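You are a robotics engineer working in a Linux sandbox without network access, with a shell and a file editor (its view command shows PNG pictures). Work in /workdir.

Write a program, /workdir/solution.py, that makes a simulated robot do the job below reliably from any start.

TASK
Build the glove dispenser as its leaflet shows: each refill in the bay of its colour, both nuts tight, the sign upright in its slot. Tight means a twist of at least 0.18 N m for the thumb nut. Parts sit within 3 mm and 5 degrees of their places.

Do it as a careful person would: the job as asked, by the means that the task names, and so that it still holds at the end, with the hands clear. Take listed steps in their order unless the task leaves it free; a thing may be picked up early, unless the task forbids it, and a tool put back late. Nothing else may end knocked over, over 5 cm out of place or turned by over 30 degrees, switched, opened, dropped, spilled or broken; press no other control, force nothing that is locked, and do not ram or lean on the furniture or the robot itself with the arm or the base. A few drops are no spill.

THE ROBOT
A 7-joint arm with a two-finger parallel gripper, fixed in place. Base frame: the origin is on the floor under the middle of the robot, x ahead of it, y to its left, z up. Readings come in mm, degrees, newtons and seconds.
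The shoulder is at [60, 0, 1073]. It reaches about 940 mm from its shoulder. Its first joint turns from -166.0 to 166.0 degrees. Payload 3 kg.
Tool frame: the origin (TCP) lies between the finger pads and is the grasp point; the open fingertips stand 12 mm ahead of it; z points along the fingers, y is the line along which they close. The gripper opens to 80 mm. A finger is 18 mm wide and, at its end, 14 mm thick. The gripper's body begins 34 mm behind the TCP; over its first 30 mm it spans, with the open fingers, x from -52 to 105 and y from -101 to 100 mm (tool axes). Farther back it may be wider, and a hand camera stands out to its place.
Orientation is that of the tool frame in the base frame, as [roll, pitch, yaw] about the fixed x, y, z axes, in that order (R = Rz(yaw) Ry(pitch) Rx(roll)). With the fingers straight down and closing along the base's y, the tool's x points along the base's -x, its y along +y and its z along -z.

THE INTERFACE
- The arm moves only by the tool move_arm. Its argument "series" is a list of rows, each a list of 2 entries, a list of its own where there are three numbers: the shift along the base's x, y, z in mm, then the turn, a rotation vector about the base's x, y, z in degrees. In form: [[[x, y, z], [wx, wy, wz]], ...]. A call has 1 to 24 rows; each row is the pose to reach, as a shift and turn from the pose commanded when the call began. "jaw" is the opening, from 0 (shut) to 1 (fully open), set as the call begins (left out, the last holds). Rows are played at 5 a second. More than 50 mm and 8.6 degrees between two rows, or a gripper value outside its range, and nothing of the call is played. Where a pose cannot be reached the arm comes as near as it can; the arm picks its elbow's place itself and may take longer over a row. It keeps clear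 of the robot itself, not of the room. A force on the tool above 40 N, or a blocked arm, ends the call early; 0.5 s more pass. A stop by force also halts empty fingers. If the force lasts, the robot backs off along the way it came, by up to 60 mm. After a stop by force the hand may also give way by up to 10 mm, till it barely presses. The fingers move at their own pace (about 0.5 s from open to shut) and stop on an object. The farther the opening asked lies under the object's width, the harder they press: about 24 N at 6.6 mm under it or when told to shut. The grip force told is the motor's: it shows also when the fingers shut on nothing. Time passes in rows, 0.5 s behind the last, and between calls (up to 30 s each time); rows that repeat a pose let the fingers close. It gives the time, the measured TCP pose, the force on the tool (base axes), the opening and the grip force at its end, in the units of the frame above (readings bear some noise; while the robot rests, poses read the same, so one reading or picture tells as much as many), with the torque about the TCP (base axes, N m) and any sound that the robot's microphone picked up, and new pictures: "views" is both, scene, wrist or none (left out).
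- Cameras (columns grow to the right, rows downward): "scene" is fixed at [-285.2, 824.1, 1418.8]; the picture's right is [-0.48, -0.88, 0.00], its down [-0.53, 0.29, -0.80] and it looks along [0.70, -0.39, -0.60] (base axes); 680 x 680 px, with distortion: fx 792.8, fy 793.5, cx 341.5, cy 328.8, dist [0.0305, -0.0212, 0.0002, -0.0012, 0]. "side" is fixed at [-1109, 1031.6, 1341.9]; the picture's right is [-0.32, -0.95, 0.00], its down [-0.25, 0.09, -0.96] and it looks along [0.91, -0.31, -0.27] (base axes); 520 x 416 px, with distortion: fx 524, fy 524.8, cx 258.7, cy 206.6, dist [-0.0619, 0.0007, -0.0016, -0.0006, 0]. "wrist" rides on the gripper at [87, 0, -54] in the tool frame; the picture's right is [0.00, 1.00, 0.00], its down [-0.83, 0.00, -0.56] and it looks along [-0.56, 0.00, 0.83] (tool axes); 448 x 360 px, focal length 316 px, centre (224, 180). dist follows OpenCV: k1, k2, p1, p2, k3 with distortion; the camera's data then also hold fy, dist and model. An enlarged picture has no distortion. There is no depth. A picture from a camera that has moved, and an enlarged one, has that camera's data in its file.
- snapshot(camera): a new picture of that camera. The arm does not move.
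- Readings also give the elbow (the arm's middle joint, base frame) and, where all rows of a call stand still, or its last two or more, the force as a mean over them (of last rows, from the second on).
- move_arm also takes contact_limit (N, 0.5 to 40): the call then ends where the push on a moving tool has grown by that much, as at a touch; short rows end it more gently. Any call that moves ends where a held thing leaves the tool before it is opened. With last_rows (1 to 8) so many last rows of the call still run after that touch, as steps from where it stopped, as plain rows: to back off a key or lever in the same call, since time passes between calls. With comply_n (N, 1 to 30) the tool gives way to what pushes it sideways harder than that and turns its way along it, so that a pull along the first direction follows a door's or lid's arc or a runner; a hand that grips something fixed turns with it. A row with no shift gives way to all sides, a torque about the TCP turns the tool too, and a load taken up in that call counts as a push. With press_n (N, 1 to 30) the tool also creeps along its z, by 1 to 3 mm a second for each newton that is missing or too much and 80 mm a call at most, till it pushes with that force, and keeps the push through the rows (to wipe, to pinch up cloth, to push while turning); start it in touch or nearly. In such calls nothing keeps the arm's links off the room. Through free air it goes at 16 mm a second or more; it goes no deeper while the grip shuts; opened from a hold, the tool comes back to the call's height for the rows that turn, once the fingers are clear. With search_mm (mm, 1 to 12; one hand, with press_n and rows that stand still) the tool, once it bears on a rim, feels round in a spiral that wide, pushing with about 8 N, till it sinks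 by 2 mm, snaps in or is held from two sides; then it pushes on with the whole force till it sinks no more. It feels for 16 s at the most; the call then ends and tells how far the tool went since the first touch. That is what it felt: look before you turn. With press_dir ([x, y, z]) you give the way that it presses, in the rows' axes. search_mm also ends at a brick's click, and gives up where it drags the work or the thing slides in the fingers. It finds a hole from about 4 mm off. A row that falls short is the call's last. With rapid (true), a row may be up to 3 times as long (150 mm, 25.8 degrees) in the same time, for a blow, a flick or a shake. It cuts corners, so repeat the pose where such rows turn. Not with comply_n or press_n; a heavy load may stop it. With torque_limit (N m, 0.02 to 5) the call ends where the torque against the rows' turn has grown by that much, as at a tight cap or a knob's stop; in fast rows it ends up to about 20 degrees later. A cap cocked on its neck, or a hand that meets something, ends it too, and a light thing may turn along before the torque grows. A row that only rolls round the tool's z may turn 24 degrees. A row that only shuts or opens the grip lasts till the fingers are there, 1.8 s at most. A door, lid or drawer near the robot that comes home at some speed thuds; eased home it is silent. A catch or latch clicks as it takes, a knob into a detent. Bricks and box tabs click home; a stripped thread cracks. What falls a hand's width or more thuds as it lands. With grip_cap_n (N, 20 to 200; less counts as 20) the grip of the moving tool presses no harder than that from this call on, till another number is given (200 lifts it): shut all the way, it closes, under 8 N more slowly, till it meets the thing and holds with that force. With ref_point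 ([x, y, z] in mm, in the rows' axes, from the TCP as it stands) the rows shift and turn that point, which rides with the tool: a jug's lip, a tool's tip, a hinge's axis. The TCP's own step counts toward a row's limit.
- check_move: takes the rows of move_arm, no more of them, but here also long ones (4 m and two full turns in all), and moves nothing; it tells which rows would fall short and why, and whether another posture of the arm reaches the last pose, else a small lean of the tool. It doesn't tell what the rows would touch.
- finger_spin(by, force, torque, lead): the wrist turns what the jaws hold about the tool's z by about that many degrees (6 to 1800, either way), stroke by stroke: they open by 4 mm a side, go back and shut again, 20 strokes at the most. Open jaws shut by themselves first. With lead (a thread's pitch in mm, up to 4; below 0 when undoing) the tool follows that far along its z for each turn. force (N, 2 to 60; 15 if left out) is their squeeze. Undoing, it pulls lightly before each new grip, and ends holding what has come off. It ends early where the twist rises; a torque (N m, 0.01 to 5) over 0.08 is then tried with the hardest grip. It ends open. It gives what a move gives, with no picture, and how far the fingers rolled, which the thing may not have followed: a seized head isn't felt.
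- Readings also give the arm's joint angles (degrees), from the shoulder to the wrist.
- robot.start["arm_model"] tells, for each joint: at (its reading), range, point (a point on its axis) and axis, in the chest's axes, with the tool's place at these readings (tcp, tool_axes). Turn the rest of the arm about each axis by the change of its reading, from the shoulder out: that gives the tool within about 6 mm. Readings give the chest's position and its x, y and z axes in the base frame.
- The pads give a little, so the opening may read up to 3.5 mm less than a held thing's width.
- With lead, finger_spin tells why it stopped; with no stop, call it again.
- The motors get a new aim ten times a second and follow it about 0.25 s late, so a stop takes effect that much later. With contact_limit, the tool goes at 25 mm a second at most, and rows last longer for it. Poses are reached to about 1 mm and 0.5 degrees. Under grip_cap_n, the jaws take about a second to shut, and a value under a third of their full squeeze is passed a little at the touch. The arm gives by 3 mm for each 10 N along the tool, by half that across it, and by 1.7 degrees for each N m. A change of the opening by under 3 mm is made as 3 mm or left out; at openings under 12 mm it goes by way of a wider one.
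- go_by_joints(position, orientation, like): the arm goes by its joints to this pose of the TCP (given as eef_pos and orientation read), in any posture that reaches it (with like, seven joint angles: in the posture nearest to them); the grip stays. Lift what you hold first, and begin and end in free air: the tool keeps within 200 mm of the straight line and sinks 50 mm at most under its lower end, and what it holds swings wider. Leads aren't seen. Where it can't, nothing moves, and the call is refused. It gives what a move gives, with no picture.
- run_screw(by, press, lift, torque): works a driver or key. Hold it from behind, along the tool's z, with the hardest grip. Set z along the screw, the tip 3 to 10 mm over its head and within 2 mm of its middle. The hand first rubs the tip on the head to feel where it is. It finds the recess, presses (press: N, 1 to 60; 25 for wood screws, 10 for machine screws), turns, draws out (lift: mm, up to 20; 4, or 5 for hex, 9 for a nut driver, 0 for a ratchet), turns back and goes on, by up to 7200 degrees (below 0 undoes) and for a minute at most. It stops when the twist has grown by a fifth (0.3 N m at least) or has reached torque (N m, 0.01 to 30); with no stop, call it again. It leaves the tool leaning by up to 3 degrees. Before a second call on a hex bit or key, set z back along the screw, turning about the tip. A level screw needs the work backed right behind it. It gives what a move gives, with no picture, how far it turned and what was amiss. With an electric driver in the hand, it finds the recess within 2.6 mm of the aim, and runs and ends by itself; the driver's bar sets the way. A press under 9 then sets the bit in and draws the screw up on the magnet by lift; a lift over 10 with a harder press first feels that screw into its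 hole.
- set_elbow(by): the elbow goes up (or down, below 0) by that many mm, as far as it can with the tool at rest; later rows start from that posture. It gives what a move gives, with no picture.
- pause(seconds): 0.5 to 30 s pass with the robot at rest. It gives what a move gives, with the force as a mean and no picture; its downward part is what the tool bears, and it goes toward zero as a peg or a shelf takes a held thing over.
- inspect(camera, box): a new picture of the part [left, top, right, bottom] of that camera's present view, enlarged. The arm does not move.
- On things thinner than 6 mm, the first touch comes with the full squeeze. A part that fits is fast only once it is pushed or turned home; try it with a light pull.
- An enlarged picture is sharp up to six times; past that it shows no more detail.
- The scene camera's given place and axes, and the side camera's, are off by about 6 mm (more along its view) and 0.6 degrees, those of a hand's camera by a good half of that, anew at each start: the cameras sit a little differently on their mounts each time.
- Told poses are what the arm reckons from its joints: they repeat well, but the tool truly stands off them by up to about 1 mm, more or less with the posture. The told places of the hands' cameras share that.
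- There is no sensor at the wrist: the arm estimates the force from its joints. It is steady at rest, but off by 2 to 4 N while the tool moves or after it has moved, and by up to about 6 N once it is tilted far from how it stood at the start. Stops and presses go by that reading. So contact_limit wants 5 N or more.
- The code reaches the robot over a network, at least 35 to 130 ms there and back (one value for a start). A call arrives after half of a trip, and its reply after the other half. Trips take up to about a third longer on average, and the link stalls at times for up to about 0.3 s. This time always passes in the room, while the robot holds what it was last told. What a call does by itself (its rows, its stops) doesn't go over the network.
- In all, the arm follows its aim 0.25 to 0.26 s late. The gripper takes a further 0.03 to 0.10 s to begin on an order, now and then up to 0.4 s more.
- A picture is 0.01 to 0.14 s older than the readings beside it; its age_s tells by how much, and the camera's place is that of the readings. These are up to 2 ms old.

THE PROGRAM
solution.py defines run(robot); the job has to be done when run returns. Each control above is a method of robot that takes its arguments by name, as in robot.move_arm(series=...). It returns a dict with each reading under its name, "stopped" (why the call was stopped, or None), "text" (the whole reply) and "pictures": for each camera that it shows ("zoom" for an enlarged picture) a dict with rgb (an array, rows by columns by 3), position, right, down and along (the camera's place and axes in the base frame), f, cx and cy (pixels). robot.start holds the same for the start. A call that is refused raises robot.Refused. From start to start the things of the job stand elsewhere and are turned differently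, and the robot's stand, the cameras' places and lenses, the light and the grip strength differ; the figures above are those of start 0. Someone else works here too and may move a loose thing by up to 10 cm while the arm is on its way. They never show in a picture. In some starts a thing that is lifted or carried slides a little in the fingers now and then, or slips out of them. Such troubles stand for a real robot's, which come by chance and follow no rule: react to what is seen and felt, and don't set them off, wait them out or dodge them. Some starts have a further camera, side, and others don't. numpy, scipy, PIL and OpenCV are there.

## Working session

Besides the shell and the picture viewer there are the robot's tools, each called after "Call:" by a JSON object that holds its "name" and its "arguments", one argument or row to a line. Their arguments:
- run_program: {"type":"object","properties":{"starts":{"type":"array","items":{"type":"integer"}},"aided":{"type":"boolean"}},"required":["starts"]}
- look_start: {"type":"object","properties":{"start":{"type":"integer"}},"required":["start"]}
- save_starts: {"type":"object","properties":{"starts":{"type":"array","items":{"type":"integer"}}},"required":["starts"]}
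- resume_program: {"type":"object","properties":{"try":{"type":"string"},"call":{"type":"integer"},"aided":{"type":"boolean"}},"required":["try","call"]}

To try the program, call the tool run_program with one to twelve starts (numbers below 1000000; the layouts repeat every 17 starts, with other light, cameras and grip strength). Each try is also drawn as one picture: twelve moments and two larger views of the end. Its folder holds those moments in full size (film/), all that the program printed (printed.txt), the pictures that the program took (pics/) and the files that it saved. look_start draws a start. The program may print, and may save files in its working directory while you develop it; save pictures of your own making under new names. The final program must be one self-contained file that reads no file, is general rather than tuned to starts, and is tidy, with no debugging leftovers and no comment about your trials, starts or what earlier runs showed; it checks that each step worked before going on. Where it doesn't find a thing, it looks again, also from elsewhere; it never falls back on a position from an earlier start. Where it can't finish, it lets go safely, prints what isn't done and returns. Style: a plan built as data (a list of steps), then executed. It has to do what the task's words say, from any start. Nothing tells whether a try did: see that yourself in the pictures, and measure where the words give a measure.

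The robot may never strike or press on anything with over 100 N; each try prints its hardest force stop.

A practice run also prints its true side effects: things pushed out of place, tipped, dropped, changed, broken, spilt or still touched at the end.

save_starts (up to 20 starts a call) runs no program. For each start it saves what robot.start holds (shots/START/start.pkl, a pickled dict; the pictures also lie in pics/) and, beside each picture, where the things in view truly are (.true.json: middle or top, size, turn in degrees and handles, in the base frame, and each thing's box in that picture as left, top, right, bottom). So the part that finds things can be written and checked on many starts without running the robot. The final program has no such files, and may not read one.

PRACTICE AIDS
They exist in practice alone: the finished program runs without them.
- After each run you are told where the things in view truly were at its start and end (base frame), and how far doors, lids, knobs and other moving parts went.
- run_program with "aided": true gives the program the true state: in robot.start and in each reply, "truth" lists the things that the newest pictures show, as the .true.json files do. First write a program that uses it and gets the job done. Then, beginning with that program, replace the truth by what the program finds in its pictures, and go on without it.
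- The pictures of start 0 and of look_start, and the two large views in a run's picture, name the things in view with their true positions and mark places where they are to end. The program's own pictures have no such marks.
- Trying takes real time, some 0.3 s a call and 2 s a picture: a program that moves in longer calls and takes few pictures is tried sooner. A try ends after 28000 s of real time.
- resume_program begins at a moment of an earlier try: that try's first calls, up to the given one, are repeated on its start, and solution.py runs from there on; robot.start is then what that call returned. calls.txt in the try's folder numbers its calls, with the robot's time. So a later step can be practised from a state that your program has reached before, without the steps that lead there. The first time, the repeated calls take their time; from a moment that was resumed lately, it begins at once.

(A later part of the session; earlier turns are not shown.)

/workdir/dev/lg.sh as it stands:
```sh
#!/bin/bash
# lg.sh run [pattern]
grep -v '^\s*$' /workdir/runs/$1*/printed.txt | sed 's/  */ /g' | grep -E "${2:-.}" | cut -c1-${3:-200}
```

Call:
{"name": "run_program", "arguments": {
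  "starts": [9,11,12,13,14,15,16,18,19,20,21,22],
  "aided": true
}}

```text
start 9: the program ran to its end; ended at 1147 s after 726 calls; force stops 0; side effects: none; picture: runs/025_start9/film.png
truly, at the start (base frame, mm): dispenser base middle [338.0, 371.0, 774.0], turned 73.0 degrees; side cheek middle [91.0, 542.0, 760.0], turned -46.0 degrees; side cheek middle [147.0, 484.0, 760.0], turned -46.0 degrees; blue glove refill middle [185.0, 669.0, 760.0], turned -46.0 degrees; green glove refill middle [231.0, 622.0, 760.0], turned -46.0 degrees; orange glove refill middle [277.0, 575.0, 760.0], turned -46.0 degrees; keeper bar middle [515.0, 208.0, 729.0], turned 40.0 degrees; gloves sign middle [625.0, 178.0, 791.0], turned 40.0 degrees; thumb nut middle [526.0, 102.0, 731.0], turned -50.0 degrees; thumb nut middle [480.0, 63.0, 731.0], turned -50.0 degrees; refill tray middle [175.0, 567.0, 725.0], turned -46.0 degrees
truly, at the end (base frame, mm): dispenser base middle [336.0, 369.0, 774.0], turned 72.0 degrees; side cheek middle [304.0, 266.0, 768.0], turned -108.0 degrees; side cheek middle [370.0, 473.0, 768.0], turned -107.0 degrees; blue glove refill middle [318.0, 313.0, 768.0], turned -108.0 degrees; green glove refill middle [336.0, 370.0, 768.0], turned -107.0 degrees; orange glove refill middle [355.0, 427.0, 768.0], turned -108.0 degrees; keeper bar middle [295.0, 382.0, 810.0], turned 72.0 degrees; gloves sign middle [265.0, 392.0, 799.0], turned 72.0 degrees; thumb nut middle [327.0, 487.0, 822.0], turned -80.0 degrees; thumb nut middle [261.0, 279.0, 822.0], turned -71.0 degrees; refill tray middle [175.0, 567.0, 725.0], turned -46.0 degrees
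truly, parts that move: upper organiser drawer slides from 0 (shut) to 145 (open) mm: 0 at the start, 0 to 0 on the way, 0 at the end; lower organiser drawer slides from 0 (shut) to 145 (open) mm: 0 at the start, 0 to 0 on the way, 0 at the end

start 11: the program ran to its end; ended at 1097 s after 615 calls; force stops 0; side effects: none; picture: runs/025_start11/film.png
truly, at the start (base frame, mm): dispenser base middle [318.0, 563.0, 774.0], turned -48.0 degrees; side cheek middle [6.0, 664.0, 760.0], turned -48.0 degrees; side cheek middle [59.0, 605.0, 760.0], turned -48.0 degrees; blue glove refill middle [104.0, 788.0, 760.0], turned -48.0 degrees; green glove refill middle [148.0, 739.0, 760.0], turned -48.0 degrees; orange glove refill middle [192.0, 690.0, 760.0], turned -48.0 degrees; keeper bar middle [479.0, 406.0, 729.0], turned 39.0 degrees; gloves sign middle [588.0, 374.0, 791.0], turned 39.0 degrees; thumb nut middle [487.0, 300.0, 731.0], turned -51.0 degrees; thumb nut middle [440.0, 263.0, 731.0], turned -51.0 degrees; dispenser fittings tray middle [509.0, 369.0, 729.0], turned -51.0 degrees
truly, at the end (base frame, mm): dispenser base middle [317.0, 562.0, 774.0], turned -48.0 degrees; side cheek middle [245.0, 644.0, 768.0], turned 131.0 degrees; side cheek middle [390.0, 480.0, 768.0], turned 132.0 degrees; blue glove refill middle [278.0, 607.0, 768.0], turned 132.0 degrees; green glove refill middle [317.0, 563.0, 768.0], turned 132.0 degrees; orange glove refill middle [357.0, 517.0, 768.0], turned -49.0 degrees; keeper bar middle [350.0, 591.0, 810.0], turned 132.0 degrees; gloves sign middle [370.0, 610.0, 800.0], turned 132.0 degrees; thumb nut middle [422.0, 509.0, 822.0], turned -83.0 degrees; thumb nut middle [278.0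, 673.0, 822.0], turned -173.0 degrees; dispenser fittings tray middle [509.0, 369.0, 729.0], turned -52.0 degrees
truly, parts that move: upper organiser drawer slides from 0 (shut) to 145 (open) mm: 0 at the start, 0 to 0 on the way, 0 at the end; lower organiser drawer slides from 0 (shut) to 145 (open) mm: 0 at the start, 0 to 0 on the way, 0 at the end

start 12: the program ran to its end; ended at 894 s after 526 calls; force stops 0; side effects: none; picture: runs/025_start12/film.png
truly, at the start (base frame, mm): dispenser base middle [297.0, 553.0, 774.0], turned -155.0 degrees; side cheek middle [16.0, 692.0, 760.0], turned -47.0 degrees; side cheek middle [71.0, 634.0, 760.0], turned -47.0 degrees; blue glove refill middle [111.0, 818.0, 760.0], turned -47.0 degrees; green glove refill middle [157.0, 770.0, 760.0], turned -47.0 degrees; orange glove refill middle [202.0, 722.0, 760.0], turned -47.0 degrees; keeper bar middle [423.0, 342.0, 729.0], turned 51.0 degrees; gloves sign middle [536.0, 334.0, 791.0], turned 51.0 degrees; thumb nut middle [454.0, 240.0, 731.0], turned -39.0 degrees; thumb nut middle [416.0, 193.0, 731.0], turned -39.0 degrees
truly, at the end (base frame, mm): dispenser base middle [297.0, 552.0, 774.0], turned -155.0 degrees; side cheek middle [199.0, 506.0, 768.0], turned 25.0 degrees; side cheek middle [396.0, 599.0, 768.0], turned 25.0 degrees; blue glove refill middle [352.0, 578.0, 768.0], turned -155.0 degrees; green glove refill middle [296.0, 552.0, 768.0], turned 25.0 degrees; orange glove refill middle [243.0, 527.0, 768.0], turned 25.0 degrees; keeper bar middle [316.0, 513.0, 810.0], turned 25.0 degrees; gloves sign middle [328.0, 484.0, 799.0], turned -155.0 degrees; thumb nut middle [217.0, 466.0, 822.0], turned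 45.0 degrees; thumb nut middle [414.0, 559.0, 822.0], turned 68.0 degrees
truly, parts that move: upper organiser drawer slides from 0 (shut) to 145 (open) mm: 0 at the start, 0 to 0 on the way, 0 at the end; lower organiser drawer slides from 0 (shut) to 145 (open) mm: 0 at the start, 0 to 0 on the way, 0 at the end

start 13: the program ran to its end; ended at 938 s after 577 calls; force stops 0; side effects: none; picture: runs/025_start13/film.png
truly, at the start (base frame, mm): dispenser base middle [442.0, 470.0, 774.0], turned -49.0 degrees; side cheek middle [209.0, 657.0, 760.0], turned -41.0 degrees; side cheek middle [270.0, 605.0, 760.0], turned -41.0 degrees; blue glove refill middle [291.0, 792.0, 760.0], turned -41.0 degrees; green glove refill middle [341.0, 749.0, 760.0], turned -41.0 degrees; orange glove refill middle [391.0, 706.0, 760.0], turned -41.0 degrees; keeper bar middle [621.0, 326.0, 729.0], turned 48.0 degrees; gloves sign middle [733.0, 313.0, 791.0], turned 48.0 degrees; thumb nut middle [647.0, 223.0, 731.0], turned -42.0 degrees; thumb nut middle [607.0, 178.0, 731.0], turned -42.0 degrees; dispenser fittings tray middle [657.0, 294.0, 729.0], turned -42.0 degrees
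truly, at the end (base frame, mm): dispenser base middle [441.0, 470.0, 774.0], turned -50.0 degrees; side cheek middle [511.0, 387.0, 768.0], turned -49.0 degrees; side cheek middle [371.0, 553.0, 768.0], turned 131.0 degrees; blue glove refill middle [403.0, 517.0, 768.0], turned -50.0 degrees; green glove refill middle [441.0, 471.0, 768.0], turned 131.0 degrees; orange glove refill middle [480.0, 424.0, 768.0], turned -50.0 degrees; keeper bar middle [475.0, 498.0, 810.0], turned 130.0 degrees; gloves sign middle [497.0, 519.0, 800.0], turned 130.0 degrees; thumb nut middle [545.0, 416.0, 822.0], turned -92.0 degrees; thumb nut middle [404.0, 582.0, 822.0], turned 180.0 degrees; dispenser fittings tray middle [657.0, 294.0, 729.0], turned -41.0 degrees
truly, parts that move: upper organiser drawer slides from 0 (shut) to 145 (open) mm: 0 at the start, 0 to 0 on the way, 0 at the end; lower organiser drawer slides from 0 (shut) to 145 (open) mm: 0 at the start, 0 to 0 on the way, 0 at the end

start 14: the program ran to its end; ended at 939 s after 544 calls; force stops 0; side effects: none; picture: runs/025_start14/film.png
truly, at the start (base frame, mm): dispenser base middle [421.0, 531.0, 774.0], turned -39.0 degrees; side cheek middle [126.0, 660.0, 760.0], turned -45.0 degrees; side cheek middle [183.0, 604.0, 760.0], turned -45.0 degrees; blue glove refill middle [218.0, 789.0, 760.0], turned -45.0 degrees; green glove refill middle [265.0, 742.0, 760.0], turned -45.0 degrees; orange glove refill middle [312.0, 696.0, 760.0], turned -45.0 degrees; keeper bar middle [571.0, 348.0, 729.0], turned 52.0 degrees; gloves sign middle [684.0, 342.0, 791.0], turned 52.0 degrees; thumb nut middle [603.0, 247.0, 731.0], turned -38.0 degrees; thumb nut middle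 [566.0, 200.0, 731.0], turned -38.0 degrees
truly, at the end (base frame, mm): dispenser base middle [420.0, 531.0, 774.0], turned -39.0 degrees; side cheek middle [504.0, 462.0, 768.0], turned -39.0 degrees; side cheek middle [335.0, 600.0, 768.0], turned 141.0 degrees; blue glove refill middle [374.0, 569.0, 768.0], turned -38.0 degrees; green glove refill middle [420.0, 531.0, 768.0], turned 142.0 degrees; orange glove refill middle [467.0, 493.0, 768.0], turned 142.0 degrees; keeper bar middle [448.0, 565.0, 810.0], turned 141.0 degrees; gloves sign middle [467.0, 589.0, 800.0], turned 141.0 degrees; thumb nut middle [532.0, 497.0, 822.0], turned -89.0 degrees; thumb nut middle [362.0, 633.0, 822.0], turned -54.0 degrees
truly, parts that move: upper organiser drawer slides from 0 (shut) to 145 (open) mm: 0 at the start, 0 to 0 on the way, 0 at the end; lower organiser drawer slides from 0 (shut) to 145 (open) mm: 0 at the start, 0 to 0 on the way, 0 at the end

start 15: the program ran to its end; ended at 1070 s after 653 calls; force stops 0; side effects: none; picture: runs/025_start15/film.png
truly, at the start (base frame, mm): dispenser base middle [498.0, 463.0, 774.0], turned 24.0 degrees; side cheek middle [198.0, 562.0, 760.0], turned -44.0 degrees; side cheek middle [255.0, 507.0, 760.0], turned -44.0 degrees; blue glove refill middle [288.0, 693.0, 760.0], turned -44.0 degrees; green glove refill middle [335.0, 647.0, 760.0], turned -44.0 degrees; orange glove refill middle [382.0, 601.0, 760.0], turned -44.0 degrees; keeper bar middle [604.0, 258.0, 729.0], turned 55.0 degrees; gloves sign middle [717.0, 258.0, 791.0], turned 55.0 degrees; thumb nut middle [642.0, 158.0, 731.0], turned -35.0 degrees; thumb nut middle [608.0, 109.0, 731.0], turned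 -35.0 degrees; refill tray middle [281.0, 591.0, 725.0], turned -44.0 degrees
truly, at the end (base frame, mm): dispenser base middle [497.0, 462.0, 774.0], turned 24.0 degrees; side cheek middle [597.0, 506.0, 768.0], turned 24.0 degrees; side cheek middle [398.0, 418.0, 768.0], turned 24.0 degrees; blue glove refill middle [443.0, 437.0, 768.0], turned 24.0 degrees; green glove refill middle [498.0, 462.0, 768.0], turned 24.0 degrees; orange glove refill middle [552.0, 486.0, 768.0], turned 24.0 degrees; keeper bar middle [479.0, 502.0, 810.0], turned 24.0 degrees; gloves sign middle [466.0, 530.0, 799.0], turned 24.0 degrees; thumb nut middle [379.0, 458.0, 822.0], turned -79.0 degrees; thumb nut middle [578.0, 547.0, 822.0], turned 129.0 degrees; refill tray middle [281.0, 591.0, 725.0], turned -44.0 degrees
truly, parts that move: upper organiser drawer slides from 0 (shut) to 145 (open) mm: 0 at the start, 0 to 0 on the way, 0 at the end; lower organiser drawer slides from 0 (shut) to 145 (open) mm: 0 at the start, 0 to 0 on the way, 0 at the end

start 16: the program ran to its end; ended at 998 s after 615 calls; force stops 0; side effects: none; picture: runs/025_start16/film.png
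truly, at the start (base frame, mm): dispenser base middle [553.0, 375.0, 774.0], turned -48.0 degrees; side cheek middle [329.0, 586.0, 760.0], turned -47.0 degrees; side cheek middle [384.0, 527.0, 760.0], turned -47.0 degrees; blue glove refill middle [426.0, 711.0, 760.0], turned -47.0 degrees; green glove refill middle [471.0, 663.0, 760.0], turned -47.0 degrees; orange glove refill middle [516.0, 614.0, 760.0], turned -47.0 degrees; keeper bar middle [775.0, 248.0, 729.0], turned 27.0 degrees; gloves sign middle [875.0, 195.0, 791.0], turned 27.0 degrees; thumb nut middle [762.0, 143.0, 731.0], turned -63.0 degrees; thumb nut middle [708.0, 116.0, 731.0], turned -63.0 degrees; refill tray middle [414.0, 610.0, 725.0], turned -47.0 degrees
truly, at the end (base frame, mm): dispenser base middle [553.0, 375.0, 774.0], turned -48.0 degrees; side cheek middle [329.0, 586.0, 760.0], turned -47.0 degrees; side cheek middle [384.0, 527.0, 760.0], turned -47.0 degrees; blue glove refill middle [426.0, 711.0, 760.0], turned -47.0 degrees; green glove refill middle [471.0, 663.0, 760.0], turned -47.0 degrees; orange glove refill middle [516.0, 614.0, 760.0], turned -47.0 degrees; keeper bar middle [775.0, 248.0, 729.0], turned 27.0 degrees; gloves sign middle [875.0, 195.0, 791.0], turned 27.0 degrees; thumb nut middle [762.0, 143.0, 731.0], turned -63.0 degrees; thumb nut middle [708.0, 116.0, 731.0], turned -63.0 degrees; dispenser fittings tray middle [797.0, 206.0, 729.0], turned -63.0 degrees

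start 18: the program ran to its end; ended at 1123 s after 639 calls; force stops 0; side effects: none; picture: runs/025_start18/film.png
truly, at the start (base frame, mm): dispenser base middle [266.0, 627.0, 774.0], turned 45.0 degrees; side cheek middle [-45.0, 710.0, 760.0], turned -47.0 degrees; side cheek middle [9.0, 651.0, 760.0], turned -47.0 degrees; blue glove refill middle [52.0, 834.0, 760.0], turned -47.0 degrees; green glove refill middle [97.0, 786.0, 760.0], turned -47.0 degrees; orange glove refill middle [141.0, 737.0, 760.0], turned -47.0 degrees; keeper bar middle [423.0, 500.0, 729.0], turned 39.0 degrees; gloves sign middle [532.0, 469.0, 791.0], turned 39.0 degrees; thumb nut middle [432.0, 394.0, 731.0], turned -51.0 degrees; thumb nut middle [386.0, 356.0, 731.0], turned -51.0 degrees; dispenser fittings tray middle [453.0, 463.0, 729.0], turned -51.0 degrees; loose stack of plastic gloves middle [659.0, 309.0, 723.0], its own corners [[571.0, 316.0, 722.0], [663.0, 220.0, 723.0], [755.0, 326.0, 723.0], [649.0, 404.0, 722.0]], 100% lying open
truly, at the end (base frame, mm): dispenser base middle [265.0, 626.0, 774.0], turned 45.0 degrees; side cheek middle [343.0, 703.0, 768.0], turned 45.0 degrees; side cheek middle [188.0, 549.0, 768.0], turned 44.0 degrees; blue glove refill middle [223.0, 584.0, 768.0], turned 45.0 degrees; green glove refill middle [266.0, 626.0, 768.0], turned 45.0 degrees; orange glove refill middle [308.0, 668.0, 768.0], turned 45.0 degrees; keeper bar middle [235.0, 657.0, 810.0], turned -135.0 degrees; gloves sign middle [212.0, 679.0, 800.0], turned 45.0 degrees; thumb nut middle [156.0, 580.0, 822.0], turned -54.0 degrees; thumb nut middle [311.0, 734.0, 822.0], turned 148.0 degrees; dispenser fittings tray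 middle [453.0, 462.0, 729.0], turned -51.0 degrees; loose stack of plastic gloves middle [659.0, 309.0, 723.0], its own corners [[571.0, 316.0, 722.0], [663.0, 220.0, 723.0], [755.0, 326.0, 723.0], [649.0, 404.0, 722.0]], 100% lying open
truly, parts that move: upper organiser drawer slides from 0 (shut) to 145 (open) mm: 0 at the start, 0 to 0 on the way, 0 at the end; lower organiser drawer slides from 0 (shut) to 145 (open) mm: 0 at the start, 0 to 0 on the way, 0 at the end

start 19: the program ran to its end; ended at 981 s after 578 calls; force stops 1, the hardest at 40 N; side effects: none; picture: runs/025_start19/film.png
truly, at the start (base frame, mm): dispenser base middle [423.0, 446.0, 774.0], turned -46.0 degrees; side cheek middle [206.0, 652.0, 760.0], turned -46.0 degrees; side cheek middle [262.0, 594.0, 760.0], turned -46.0 degrees; blue glove refill middle [300.0, 779.0, 760.0], turned -46.0 degrees; green glove refill middle [346.0, 732.0, 760.0], turned -46.0 degrees; orange glove refill middle [392.0, 684.0, 760.0], turned -46.0 degrees; keeper bar middle [624.0, 339.0, 729.0], turned 54.0 degrees; gloves sign middle [737.0, 337.0, 791.0], turned 54.0 degrees; thumb nut middle [660.0, 239.0, 731.0], turned -36.0 degrees; thumb nut middle [625.0, 190.0, 731.0], turned -36.0 degrees
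truly, at the end (base frame, mm): dispenser base middle [423.0, 447.0, 774.0], turned -46.0 degrees; side cheek middle [499.0, 368.0, 768.0], turned -46.0 degrees; side cheek middle [348.0, 525.0, 768.0], turned 133.0 degrees; blue glove refill middle [382.0, 490.0, 768.0], turned -46.0 degrees; green glove refill middle [422.0, 447.0, 768.0], turned -46.0 degrees; orange glove refill middle [465.0, 403.0, 768.0], turned -46.0 degrees; keeper bar middle [455.0, 478.0, 810.0], turned 134.0 degrees; gloves sign middle [476.0, 499.0, 799.0], turned 134.0 degrees; thumb nut middle [530.0, 399.0, 822.0], turned -100.0 degrees; thumb nut middle [379.0, 556.0, 822.0], turned -61.0 degrees
truly, parts that move: upper organiser drawer slides from 0 (shut) to 145 (open) mm: 0 at the start, 0 to 0 on the way, 0 at the end; lower organiser drawer slides from 0 (shut) to 145 (open) mm: 0 at the start, 0 to 0 on the way, 0 at the end

start 20: the program ran to its end; ended at 1917 s after 1218 calls; force stops 0; side effects: none; picture: runs/025_start20/film.png
truly, at the start (base frame, mm): dispenser base middle [435.0, 538.0, 774.0], turned 65.0 degrees; side cheek middle [122.0, 624.0, 760.0], turned -43.0 degrees; side cheek middle [181.0, 569.0, 760.0], turned -43.0 degrees; blue glove refill middle [211.0, 755.0, 760.0], turned -43.0 degrees; green glove refill middle [259.0, 709.0, 760.0], turned -43.0 degrees; orange glove refill middle [307.0, 664.0, 760.0], turned -43.0 degrees; keeper bar middle [599.0, 355.0, 729.0], turned 39.0 degrees; gloves sign middle [708.0, 324.0, 791.0], turned 39.0 degrees; thumb nut middle [609.0, 249.0, 731.0], turned -51.0 degrees; thumb nut middle [562.0, 211.0, 731.0], turned -51.0 degrees; refill tray middle [205.0, 653.0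, 725.0], turned -43.0 degrees
truly, at the end (base frame, mm): dispenser base middle [433.0, 536.0, 774.0], turned 65.0 degrees; side cheek middle [388.0, 438.0, 768.0], turned -115.0 degrees; side cheek middle [479.0, 636.0, 768.0], turned -115.0 degrees; blue glove refill middle [408.0, 482.0, 768.0], turned 65.0 degrees; green glove refill middle [434.0, 536.0, 768.0], turned 64.0 degrees; orange glove refill middle [459.0, 591.0, 768.0], turned 64.0 degrees; keeper bar middle [394.0, 555.0, 810.0], turned 65.0 degrees; gloves sign middle [363.0, 569.0, 800.0], turned 65.0 degrees; thumb nut middle [440.0, 654.0, 822.0], turned -10.0 degrees; thumb nut middle [347.0, 456.0, 822.0], turned -38.0 degrees; refill tray middle [205.0, 653.0, 725.0], turned -43.0 degrees; upper organiser drawer middle [481.0, 948.0, 789.0], slid to 0.0 (shut 0.0, open 145.0)
truly, parts that move: upper organiser drawer slides from 0 (shut) to 145 (open) mm: 0 at the start, 0 to 0 on the way, 0 at the end; lower organiser drawer slides from 0 (shut) to 145 (open) mm: 0 at the start, 0 to 0 on the way, 0 at the end

start 21: the program ran to its end; ended at 1097 s after 729 calls; force stops 0; side effects: none; picture: runs/025_start21/film.png
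truly, at the start (base frame, mm): dispenser base middle [468.0, 521.0, 774.0], turned -138.0 degrees; side cheek middle [150.0, 600.0, 760.0], turned -51.0 degrees; side cheek middle [200.0, 538.0, 760.0], turned -51.0 degrees; blue glove refill middle [256.0, 718.0, 760.0], turned -51.0 degrees; green glove refill middle [297.0, 666.0, 760.0], turned -51.0 degrees; orange glove refill middle [338.0, 615.0, 760.0], turned -51.0 degrees; keeper bar middle [611.0, 338.0, 729.0], turned 35.0 degrees; gloves sign middle [718.0, 300.0, 791.0], turned 35.0 degrees; thumb nut middle [613.0, 232.0, 731.0], turned -55.0 degrees; thumb nut middle [564.0, 197.0, 731.0], turned -55.0 degrees; refill tray middle [236.0, 618.0, 725.0], turned -51.0 degrees
truly, at the end (base frame, mm): dispenser base middle [463.0, 518.0, 774.0], turned -138.0 degrees; side cheek middle [382.0, 446.0, 768.0], turned 42.0 degrees; side cheek middle [545.0, 590.0, 768.0], turned 41.0 degrees; blue glove refill middle [508.0, 558.0, 768.0], turned 42.0 degrees; green glove refill middle [464.0, 518.0, 768.0], turned 42.0 degrees; orange glove refill middle [419.0, 478.0, 768.0], turned 42.0 degrees; keeper bar middle [492.0, 485.0, 810.0], turned 42.0 degrees; gloves sign middle [718.0, 300.0, 791.0], turned 35.0 degrees; thumb nut middle [613.0, 232.0, 731.0], turned -55.0 degrees; thumb nut middle [574.0, 558.0, 822.0], turned 77.0 degrees; glove dispenser leaflet middle [820.0, 545.0, 853.0], turned -46.0 degrees; dispenser fittings tray middle [639.0, 299.0, 729.0], turned -55.0 degrees; desk organiser middle [582.0, 854.0, 776.0], turned -45.0 degrees; upper organiser drawer middle [516.0, 913.0, 789.0], slid to 0.0 (shut 0.0, open 145.0); refill tray middle [236.0, 618.0, 725.0], turned -51.0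 degrees; lower organiser drawer middle [516.0, 913.0, 739.0], slid to 0.0 (shut 0.0, open 145.0)
truly, parts that move: upper organiser drawer slides from 0 (shut) to 145 (open) mm: 0 at the start, 0 to 0 on the way, 0 at the end; lower organiser drawer slides from 0 (shut) to 145 (open) mm: 0 at the start, 0 to 0 on the way, 0 at the end

start 22: the program ran to its end; ended at 330 s after 203 calls; force stops 0; side effects: none; picture: runs/025_start22/film.png
truly, at the start (base frame, mm): dispenser base middle [494.0, 514.0, 774.0], turned -124.0 degrees; side cheek middle [167.0, 625.0, 760.0], turned -46.0 degrees; side cheek middle [223.0, 567.0, 760.0], turned -46.0 degrees; blue glove refill middle [261.0, 752.0, 760.0], turned -46.0 degrees; green glove refill middle [307.0, 704.0, 760.0], turned -46.0 degrees; orange glove refill middle [353.0, 657.0, 760.0], turned -46.0 degrees; keeper bar middle [658.0, 348.0, 729.0], turned 39.0 degrees; gloves sign middle [767.0, 317.0, 791.0], turned 39.0 degrees; thumb nut middle [667.0, 242.0, 731.0], turned -51.0 degrees; thumb nut middle [620.0, 204.0, 731.0], turned -51.0 degrees; dispenser fittings tray middle [688.0, 311.0, 729.0], turned -51.0 degrees
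truly, at the end (base frame, mm): dispenser base middle [494.0, 514.0, 774.0], turned -124.0 degrees; side cheek middle [556.0, 604.0, 768.0], turned 56.0 degrees; side cheek middle [432.0, 424.0, 768.0], turned 56.0 degrees; blue glove refill middle [257.0, 722.0, 760.0], turned -45.0 degrees; green glove refill middle [307.0, 704.0, 760.0], turned -46.0 degrees; orange glove refill middle [353.0, 657.0, 760.0], turned -46.0 degrees; keeper bar middle [658.0, 348.0, 729.0], turned 39.0 degrees; gloves sign middle [767.0, 317.0, 791.0], turned 39.0 degrees; thumb nut middle [667.0, 242.0, 731.0], turned -51.0 degrees; thumb nut middle [620.0, 204.0, 731.0], turned -51.0 degrees; dispenser fittings tray middle [688.0, 311.0, 729.0], turned -51.0 degrees; loose stack of plastic gloves middle [906.0, 203.0, 723.0], its own corners [[819.0, 210.0, 722.0], [911.0, 114.0, 723.0], [1003.0, 220.0, 723.0], [896.0, 298.0, 722.0]], 100% lying open
truly, parts that move: upper organiser drawer slides from 0 (shut) to 145 (open) mm: 0 at the start, 0 to 0 on the way, 0 at the end; lower organiser drawer slides from 0 (shut) to 145 (open) mm: 0 at the start, 0 to 0 on the way, 0 at the end
```

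```bash
cd /workdir; for s in 9 11 12 13 14 15 16 18 19 20 21 22; do echo == $s; dev/lg.sh 025_start$s '^!|^> (feel|straighten|put_back|give|tip_in|follow_base)|Could|built|Error' 160 | uniq -c; done
```

```text
== 9
      2 ! insert: Trouble the keeper bar does not go into its place
      1 > straighten
      1 > tip_in
      1 ! insert: Trouble the sign does not go into its place
      1 > tip_in
      1 ! insert: Trouble the sign does not go into its place
      1 > tip_in
      1 ! insert: Trouble the sign does not go into its place
      1 > tip_in
      1 ! insert: Trouble the sign does not go into its place
      1 > tip_in
      1 ! insert: Trouble the sign does not go into its place
      1 > tip_in
      1 ! insert: Trouble the sign does not go into its place
      1 > tip_in
      1 The dispenser is built.
== 11
      1 > feel_round
      1 > tip_in
      1 ! insert: Trouble the sign does not go into its place
      1 > tip_in
      1 ! insert: Trouble the sign does not go into its place
      1 > tip_in
      1 ! insert: Trouble the sign does not go into its place
      1 > tip_in
      1 ! insert: Trouble the sign does not go into its place
      1 > tip_in
      1 The dispenser is built.
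== 12
      1 > straighten
      1 > tip_in
      1 The dispenser is built.
== 13
      1 ! insert: Trouble the green refill does not go into its place
      1 > tip_in
      1 ! insert: Trouble the keeper bar does not go into its place
      1 > tip_in
      1 The dispenser is built.
== 14
      1 > tip_in
      1 The dispenser is built.
== 15
      2 ! surround: Trouble no room to take the thumb nut
      1 > tip_in
      1 The dispenser is built.
== 16
      8 ! survey: Trouble nowhere to be seen: sign
      1 > give_up
      1 Could not find the parts: nowhere to be seen: sign.
== 18
      1 ! surround: Trouble the orange refill is not where it was
      1 ! surround: Trouble no room to take the thumb nut
      1 > tip_in
      1 The dispenser is built.
== 19
      1 > straighten
      1 > feel_round
      1 > tip_in
      1 The dispenser is built.
== 20
      1 > straighten
      1 > tip_in
      1 ! fit: Trouble the sign does not sit in its place
      7 ! survey: Trouble nowhere to be seen: sign
      1 > give_up
      1 Could not fit the sign: nowhere to be seen: sign.
== 21
      8 ! tighten: Trouble the thumb nut does not sit in its place
      1 > give_up
      1 Could not tighten the left thumb nut: the thumb nut does not sit in its place.
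== 22
      1 ! surround: Trouble the blue refill is not where it was
      7 ! surround: Trouble no room to take the blue refill
      1 > give_up
      1 Could not fit the blue refill: no room to take the blue refill.
```

```bash
cd /workdir && dev/lg.sh 025_start9 "." 230 | awk '/> fit sign/,/built/' | grep -vE "pause|TEXT" | awk '/> line_up/,/built/' | head -120
```

```text
> line_up
 TRUE gloves sign [626.0, 177.0, 953.0] 40.0 0
 #569 t933 move_a 6 [[0.0, 0.0, 135.9], [0.0, 0.0, 0.0]] -> [615.9, 168.5, 1008.1] F[1.5, -1.1, -1.1] g4.1/41.2 q7 -31.0 ez 1368 
 TRUE gloves sign [266.0, 389.0, 953.0] 72.0 0
 #570 t936 move_a 12 [[-354.1, 209.0, 0.1], [0.0, -0.1, 32.3]] -> [262.1, 377.2, 1008.2] F[1.7, -2.9, -2.8] g4.1/40.5 q7 -3.6 ez 1397 
 FIT107 see_load x1 sup 0.86 col 1.00 seen 0.49 moved [-0.77 2.22 5.83 -0.88 0.35 0.36] at [266.54 388.7 959.41] yaw 162.66 pics [572, 573]
 FIT108 refit_base x1 sup 0.88 col 1.00 seen 0.27 moved [ 1. -1.63 0.14 0.04 0. 0.02] at [338.87 369.35 733.23] yaw 72.22 pics [572, 573]
 TRUE gloves sign [268.0, 392.0, 822.0] 72.0 1
 #574 t939 move_a 5 [[2.1, 3.8, -130.4], [-0.6, 0.8, -0.4]] -> [264.4, 381.0, 877.5] F[1.3, -0.5, -2.3] g4.1/41.4 q7 -11.1 ez 1386 
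 FIT109 see_load x1 sup 0.91 col 1.00 seen 0.45 moved [-0.1 0.97 2.38 -0.35 0.06 -0. ] at [268.49 390.88 831.34] yaw 162.06 pics [576, 577]
 FIT110 refit_base x1 sup 0.90 col 0.50 seen 0.22 moved [-0.48 0.11 0.35 -0.01 0.03 0.05] at [338.62 368.93 733.58] yaw 72.27 pics [576, 577]
 FIT111 refine_base x1 sup 0.97 col 0.50 seen 0.05 moved [-0.11 0.06 -0.07 -0. -0. -0. ] at [338.52 368.85 733.52] yaw 72.27 pics [577]
> insert
> tip_in
 TRUE gloves sign [267.0, 393.0, 819.0] 72.0 2
 #578 t942 move_a 2 [[-1.4, -2.5, -3.9], [2.5, -0.4, 0.2]] -> [263.3, 378.6, 874.1] F[0.5, -0.3, -2.6] g4.1/41.0 q7 -14.3 ez 1386 
 TRUE gloves sign [267.0, 393.0, 814.0] 72.0 2
 #579 t943 move_a 2 [[-0.0, -0.0, -5.2], [0.0, 0.0, 0.0]] -> [263.0, 379.0, 868.9] F[0.5, -0.7, -1.1] g4.1/40.8 q7 -15.0 ez 1385 
 #580 t944 move_a 2 [[0.0, 0.0, 0.0], [0.0, -0.3, -0.2]] -> [262.7, 379.0, 868.9] F[0.1, -0.5, -0.7] g4.1/41.3 q7 -13.7 ez 1385 
 #581 t945 move_a 2 [[0.3, -0.3, -0.0], [0.0, 0.0, 0.0]] -> [262.7, 379.0, 868.8] F[0.2, -0.4, -0.6] g4.1/41.3 q7 -13.7 ez 1385 
 #582 t946 move_a 2 [[0.3, -0.3, 0.0], [0.0, 0.0, 0.0]] -> [262.7, 379.0, 868.8] F[0.1, -0.2, -0.6] g4.1/40.7 q7 -13.7 ez 1385 
 #583 t947 move_a 2 [[0.3, -0.3, 0.0], [0.0, 0.0, 0.0]] -> [263.6, 377.8, 868.8] F[0.0, 0.2, -0.3] g4.1/41.0 q7 -14.1 ez 1385 
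 #584 t948 move_a 2 [[-0.2, 0.3, 0.0], [0.0, 0.0, 0.0]] -> [263.7, 377.8, 868.8] F[-0.1, 0.2, -0.2] g4.1/41.0 q7 -14.1 ez 1385 
 #585 t949 move_a 2 [[-0.2, 0.3, 0.0], [0.0, 0.0, 0.0]] -> [263.5, 378.6, 868.6] F[0.2, 0.2, -0.9] g4.1/41.3 q7 -13.9 ez 1385 
 TRUE gloves sign [268.0, 393.0, 812.0] 72.0 3
 #586 t954 move_a 24 [[-0.0, 0.0, -6.0], [0.0, 0.0, 0.0]] {'contact_limit': 12.0} -> [264.4, 377.7, 866.5] F[0.4, -0.7, 1.2] g4.1/40.6 q7 -16.1 ez 1384 stopped in row 23: the force on the tool changed by as much as was asked; the 
 FIT112 see_load x1 sup 0.87 col 1.00 seen 0.40 moved [ 0.26 -0.01 3.45 -0.95 -0.32 -0.29] at [268.33 390.17 824.12] yaw 162.12 pics [588]
 OFF [-1.02 1.01 23. -4.56 -0.83 -0.18]
! insert: Trouble the sign does not go into its place
> recover
 TRUE gloves sign [268.0, 393.0, 942.0] 72.0 3
 #590 t961 move_a 17 [[0.0, 0.0, 130.3], [0.0, 0.0, 0.0]] -> [264.3, 377.6, 996.9] F[2.1, -0.8, -2.2] g4.1/41.0 q7 -6.2 ez 1398 
> fit sign
> line_up
 #591 t962 move_a 2 [[0.2, 4.8, 0.5], [-4.5, 0.8, 0.3]] -> [264.3, 382.7, 997.0] F[2.2, -0.6, -2.3] g4.1/40.6 q7 -6.1 ez 1398 
 FIT113 see_load x1 sup 0.91 col 1.00 seen 0.43 moved [-0.27 -0.24 -1.43 0.27 0.2 0.09] at [267.97 391.91 952.34] yaw 162.56 pics [593, 594]
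 FIT114 refit_base x1 sup 0.87 col 1.00 seen 0.28 moved [ 0.51 -0.25 -0.21 0.03 -0. -0.09] at [338.91 369.26 733.31] yaw 72.18 pics [593, 594]
 TRUE gloves sign [269.0, 394.0, 818.0] 72.0 2
 #595 t965 move_a 5 [[0.2, 0.0, -123.4], [0.1, 0.2, -0.4]] -> [265.6, 382.9, 873.7] F[1.6, 0.0, -1.2] g4.1/40.7 q7 -11.4 ez 1384 
 FIT115 see_load x1 sup 0.91 col 1.00 seen 0.42 moved [-0.17 -0.17 -0.28 -0.09 0.01 -0. ] at [269.52 392.23 829.13] yaw 162.06 pics [598, 599]
 FIT116 refit_base x1 sup 0.88 col 0.50 seen 0.22 moved [ 0. -0.04 0.16 -0.01 0.01 0.02] at [338.95 369.25 733.47] yaw 72.20 pics [598, 599]
 FIT117 refine_base x1 sup 0.90 col 0.50 seen 0.05 moved [ 0.26 0.03 -0.07 -0. -0. -0. ] at [339. 369.51 733.4 ] yaw 72.20 pics [599]
> insert
> tip_in
 TRUE gloves sign [267.0, 393.0, 817.0] 72.0 2
 #600 t970 move_a 3 [[-2.2, -3.5, -1.9], [3.0, -0.8, 0.1]] -> [263.5, 379.4, 872.1] F[2.3, 0.4, -0.8] g4.1/41.0 q7 -12.7 ez 1385 
 #601 t971 move_a 2 [[-0.0, -0.0, -4.9], [0.0, 0.0, 0.0]] -> [263.0, 379.5, 868.3] F[1.8, -0.3, 1.0] g4.1/40.8 q7 -13.4 ez 1384 
 #602 t972 move_a 2 [[0.0, 0.0, 0.0], [-0.1, -0.1, 0.1]] -> [262.9, 379.5, 868.2] F[1.5, -0.6, 1.7] g4.1/40.8 q7 -13.4 ez 1384 
 #603 t973 move_a 2 [[0.0, 0.0, 0.0], [-0.1, -0.1, 0.1]] -> [262.9, 379.4, 868.1] F[1.7, -0.6, 1.5] g4.1/40.8 q7 -13.4 ez 1384 
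 #604 t974 move_a 2 [[0.0, 0.0, 0.0], [-0.1, -0.1, 0.1]] -> [262.9, 379.6, 868.2] F[1.6, -0.5, 1.9] g4.1/40.8 q7 -13.6 ez 1384 
 #605 t975 move_a 2 [[0.0, 0.0, 0.0], [-0.1, -0.0, -0.2]] -> [262.8, 379.9, 868.2] F[1.4, -0.4, 1.5] g4.1/41.2 q7 -13.0 ez 1384 
 #606 t976 move_a 2 [[0.4, -0.2, -0.0], [0.0, 0.0, 0.0]] -> [262.8, 379.8, 868.2] F[1.6, -0.3, 1.7] g4.1/41.1 q7 -12.9 ez 1384 
 #607 t977 move_a 2 [[0.4, -0.2, -0.0], [0.0, 0.0, 0.0]] -> [263.7, 378.8, 867.9] F[1.0, 0.9, 1.3] g4.1/40.4 q7 -13.5 ez 1384 
 #608 t982 move_a 24 [[-0.0, 0.0, -6.0], [0.0, 0.0, 0.0]] {'contact_limit': 12.0} -> [263.9, 378.2, 865.3] F[0.7, -0.8, -0.9] g4.1/40.8 q7 -14.3 ez 1384 stopped in row 23: the force on the tool changed by as much as was asked; the
 FIT118 see_load x1 sup 0.86 col 1.00 seen 0.39 moved [ 0.17 0.65 1.5 -0.7 -0.07 -0.17] at [268.08 389.73 822.62] yaw 162.20 pics [610]
 OFF [-0.63 2.39 21.59 -4.28 -0.3 -0.01]
! insert: Trouble the sign does not go into its place
> recover
 #612 t988 move_a 17 [[0.0, 0.0, 131.5], [0.0, 0.0, 0.0]] -> [264.1, 378.7, 997.2] F[1.9, -0.7, -3.0] g4.1/41.0 q7 -7.2 ez 1399 
> fit sign
> line_up
 TRUE gloves sign [268.0, 396.0, 942.0] 72.0 1
 #613 t989 move_a 2 [[1.0, 5.1, 0.4], [-4.1, 1.2, 0.1]] -> [264.9, 383.6, 997.2] F[1.4, -1.5, -2.4] g4.1/40.9 q7 -7.1 ez 1399 
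 FIT119 see_load x1 sup 0.90 col 1.00 seen 0.40 moved [-0.28 -1.96 -1.03 -0.73 0.13 0.07] at [269.06 393.92 952.74] yaw 162.15 pics [615, 616]
 FIT120 refit_base x1 sup 0.87 col 1.00 seen 0.28 moved [-0.48 -0.1 0.01 0.01 0. 0.03] at [338.95 369.02 733.41] yaw 72.23 pics [615, 616]
 #617 t993 move_a 5 [[-0.6, -1.6, -123.5], [-0.9, 0.3, 0.1]] -> [264.6, 382.0, 873.3] F[2.6, -0.8, -1.2] g4.1/41.0 q7 -10.9 ez 1383 
 FIT121 see_load x1 sup 0.90 col 1.00 seen 0.40 moved [-0.04 -0.05 -0.57 -0.01 0. -0.06] at [268.55 391.59 828.19] yaw 162.10 pics [619, 620]
 FIT122 refit_base x1 sup 0.90 col 0.50 seen 0.23 moved [ 0.01 0.14 -0.02 -0.01 0. -0.05] at [338.82 369.08 733.39] yaw 72.18 pics [619, 620]
 FIT123 refine_base x1 sup 0.92 col 0.50 seen 0.06 moved [ 0.02 0.05 0.02 -0. 0. -0. ] at [338.78 369.11 733.41] yaw 72.18 pics [620]
> insert
> tip_in
 #621 t996 move_a 3 [[-1.5, -3.2, -0.9], [3.0, -0.8, 0.1]] -> [263.1, 378.8, 872.8] F[1.4, 0.7, -2.0] g4.1/40.8 q7 -11.9 ez 1385 
 #622 t997 move_a 2 [[-0.0, -0.0, -5.2], [0.0, 0.0, 0.0]] -> [263.3, 380.4, 871.4] F[2.1, 1.6, 7.3] g4.1/41.0 q7 -11.7 ez 1384 
 #623 t998 move_a 2 [[0.0, 0.0, 0.0], [0.4, 0.1, -0.3]] -> [263.2, 380.7, 871.3] F[3.1, 0.8, 7.9] g4.1/41.1 q7 -11.8 ez 1384 
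 TRUE gloves sign [265.0, 390.0, 811.0] 72.0 1
 #624 t999 move_a 2 [[-0.8, -1.6, -0.0], [0.0, 0.0, 0.0]] -> [261.6, 376.9, 866.5] F[0.6, -1.3, -0.5] g4.1/41.0 q7 -12.4 ez 1384 
 #625 t1000 move_a 2 [[1.3, 1.4, 0.0], [0.0, 0.0, 0.0]] -> [263.0, 378.2, 867.9] F[-1.5, -4.3, 1.8] g4.1/40.6 q7 -12.7 ez 1384 
 TRUE gloves sign [266.0, 392.0, 806.0] 72.0 1
 #626 t1006 move_a 24 [[-0.0, 0.0, -6.0], [0.0, 0.0, 0.0]] {'contact_limit': 12.0} -> [263.1, 378.4, 861.5] F[2.1, -2.5, -1.7] g4.1/40.8 q7 -13.0 ez 1382 
 TRUE gloves sign [266.0, 391.0, 800.0] 72.0 1
 #627 t1009 move_a 17 [[1.0, 3.3, -12.2], [-2.9, 0.9, 0.0]] {'contact_limit': 12.0} -> [263.3, 378.0, 854.9] F[2.3, -0.6, -1.4] g4.1/41.4 q7 -13.7 ez 1380 stopped in row 16: the force on the tool changed by as much as was asked; t
 FIT124 see_load x1 sup 0.82 col 1.00 seen 0.38 moved [ 0.15 0.51 1.12 0.4 -0.01 -0.09] at [267.18 388.96 811.03] yaw 162.19 pics [629]
 OFF [-0.12 2.99 9.99 -1.83 -0.37 0.01]
! insert: Trouble the sign does not go into its place
> recover
 TRUE gloves sign [266.0, 390.0, 942.0] 72.0 1
 #631 t1016 move_a 18 [[0.0, 0.0, 142.5], [0.0, 0.0, 0.0]] -> [263.0, 377.4, 997.6] F[1.9, -1.7, -1.8] g4.1/41.1 q7 -8.6 ez 1399 
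> fit sign
> line_up
 #632 t1017 move_a 2 [[1.5, 4.9, 0.6], [-1.8, 0.3, 0.1]] -> [264.4, 383.2, 998.2] F[2.8, -1.4, -0.9] g4.1/40.9 q7 -7.9 ez 1399 
 FIT125 see_load x1 sup 0.90 col 1.00 seen 0.42 moved [-0.28 0.29 -1.29 0.48 0.02 0.08] at [268.64 392.39 952.94] yaw 162.18 pics [634, 635]
 FIT126 refit_base x1 sup 0.88 col 1.00 seen 0.29 moved [ 0.2 -0.19 -0.15 0.02 0.01 0.03] at [339.02 369.24 733.25] yaw 72.20 pics [634, 635]
 #636 t1020 move_a 5 [[-0.2, -0.7, -124.1], [0.3, 0.2, 0.0]] -> [264.7, 381.7, 873.3] F[-0.3, -2.0, -1.4] g4.1/41.1 q7 -11.1 ez 1384 
 FIT127 see_load x1 sup 0.89 col 1.00 seen 0.42 moved [-0.11 -0.13 0.11 -0.03 -0. -0.03] at [268.84 391.21 828.36] yaw 162.25 pics [639, 640]
 FIT128 refit_base x1 sup 0.89 col 0.50 seen 0.23 moved [-0.18 0.08 0.18 -0.03 0. -0.01] at [338.89 369.09 733.44] yaw 72.20 pics [639, 640]
 FIT129 refine_base x1 sup 0.87 col 0.50 seen 0.06 moved [ 0.27 0.02 -0.05 -0. -0. -0. ] at [338.96 369.36 733.39] yaw 72.20 pics [640]
> insert
> tip_in
 #641 t1025 move_a 3 [[-1.8, -2.5, -1.2], [3.0, -0.9, -0.1]] -> [262.8, 379.9, 872.8] F[0.0, -2.0, -2.0] g4.1/41.2 q7 -12.2 ez 1385 
 #642 t1026 move_a 2 [[-0.0, -0.0, -5.4], [0.0, 0.0, 0.0]] -> [262.6, 379.8, 868.0] F[0.4, -2.4, 1.3] g4.1/41.2 q7 -12.5 ez 1384 
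 #643 t1027 move_a 2 [[0.2, -0.4, -0.0], [0.0, 0.0, 0.0]] -> [262.6, 379.8, 867.9] F[0.6, -2.1, 0.7] g4.1/40.9 q7 -12.5 ez 1384 
 #644 t1028 move_a 2 [[0.2, -0.4, -0.0], [0.0, 0.0, 0.0]] -> [262.6, 379.7, 867.9] F[0.5, -2.2, 0.9] g4.1/40.6 q7 -12.5 ez 1384 
 #645 t1029 move_a 2 [[0.2, -0.4, -0.0], [0.0, 0.0, 0.0]] -> [263.8, 378.8, 867.6] F[-0.2, -1.5, 0.9] g4.1/41.4 q7 -13.1 ez 1384 
 #646 t1030 move_a 2 [[-0.4, -0.1, 0.0], [0.0, 0.0, 0.0]] -> [262.7, 378.7, 867.9] F[1.1, -2.0, -0.5] g4.1/41.2 q7 -12.5 ez 1384 
 #647 t1031 move_a 2 [[0.2, 0.3, -0.0], [0.0, 0.0, 0.0]] -> [262.7, 378.8, 867.9] F[1.2, -2.3, -0.6] g4.1/41.2 q7 -12.5 ez 1384 
 #648 t1032 move_a 2 [[0.3, 0.2, -0.0], [0.0, 0.0, 0.0]] -> [263.6, 378.8, 867.8] F[0.0, -3.0, 0.8] g4.1/41.1 q7 -13.0 ez 1384 
 TRUE gloves sign [268.0, 395.0, 811.0] 72.0 4
 #649 t1037 move_a 24 [[-0.0, 0.0, -6.0], [0.0, 0.0, 0.0]] {'contact_limit': 12.0} -> [264.0, 378.8, 864.8] F[-1.3, -4.7, 10.2] g4.1/41.3 q7 -13.5 ez 1383 
 TRUE gloves sign [267.0, 392.0, 808.0] 72.0 6
 #650 t1040 move_a 17 [[1.0, 3.3, -12.2], [-2.9, 0.9, 0.0]] {'contact_limit': 12.0} -> [261.9, 373.9, 861.2] F[0.6, -1.9, 1.5] g4.1/40.6 q7 -13.3 ez 1383 stopped in row 11: the force on the tool changed by as much as was asked; th
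 FIT130 see_load x1 sup 0.82 col 1.00 seen 0.33 moved [ 0.22 -4.41 3.16 -4.46 -0.01 -0.17] at [267.79 390.07 820.15] yaw 162.08 pics [652]
 OFF [-0.28 2.03 19.16 -7.75 -0.19 -0.13]
! insert: Trouble the sign does not go into its place
> recover
 TRUE gloves sign [267.0, 393.0, 941.0] 72.0 6
 #654 t1046 move_a 17 [[0.0, 0.0, 133.4], [0.0, 0.0, 0.0]] -> [261.9, 374.9, 994.2] F[0.4, -2.1, -1.1] g4.1/41.3 q7 -9.7 ez 1399 
> fit sign
> line_up
 #655 t1047 move_a 3 [[2.4, 7.2, 2.9], [-7.3, 2.3, 0.1]] -> [264.6, 381.6, 997.5] F[2.6, -1.7, -0.5] g4.1/41.1 q7 -8.8 ez 1399 
 FIT131 see_load x1 sup 0.89 col 1.00 seen 0.35 moved [-0.11 0.21 -2.12 0.64 0.08 0.01] at [268.79 391.94 952.31] yaw 162.05 pics [657, 658]
```

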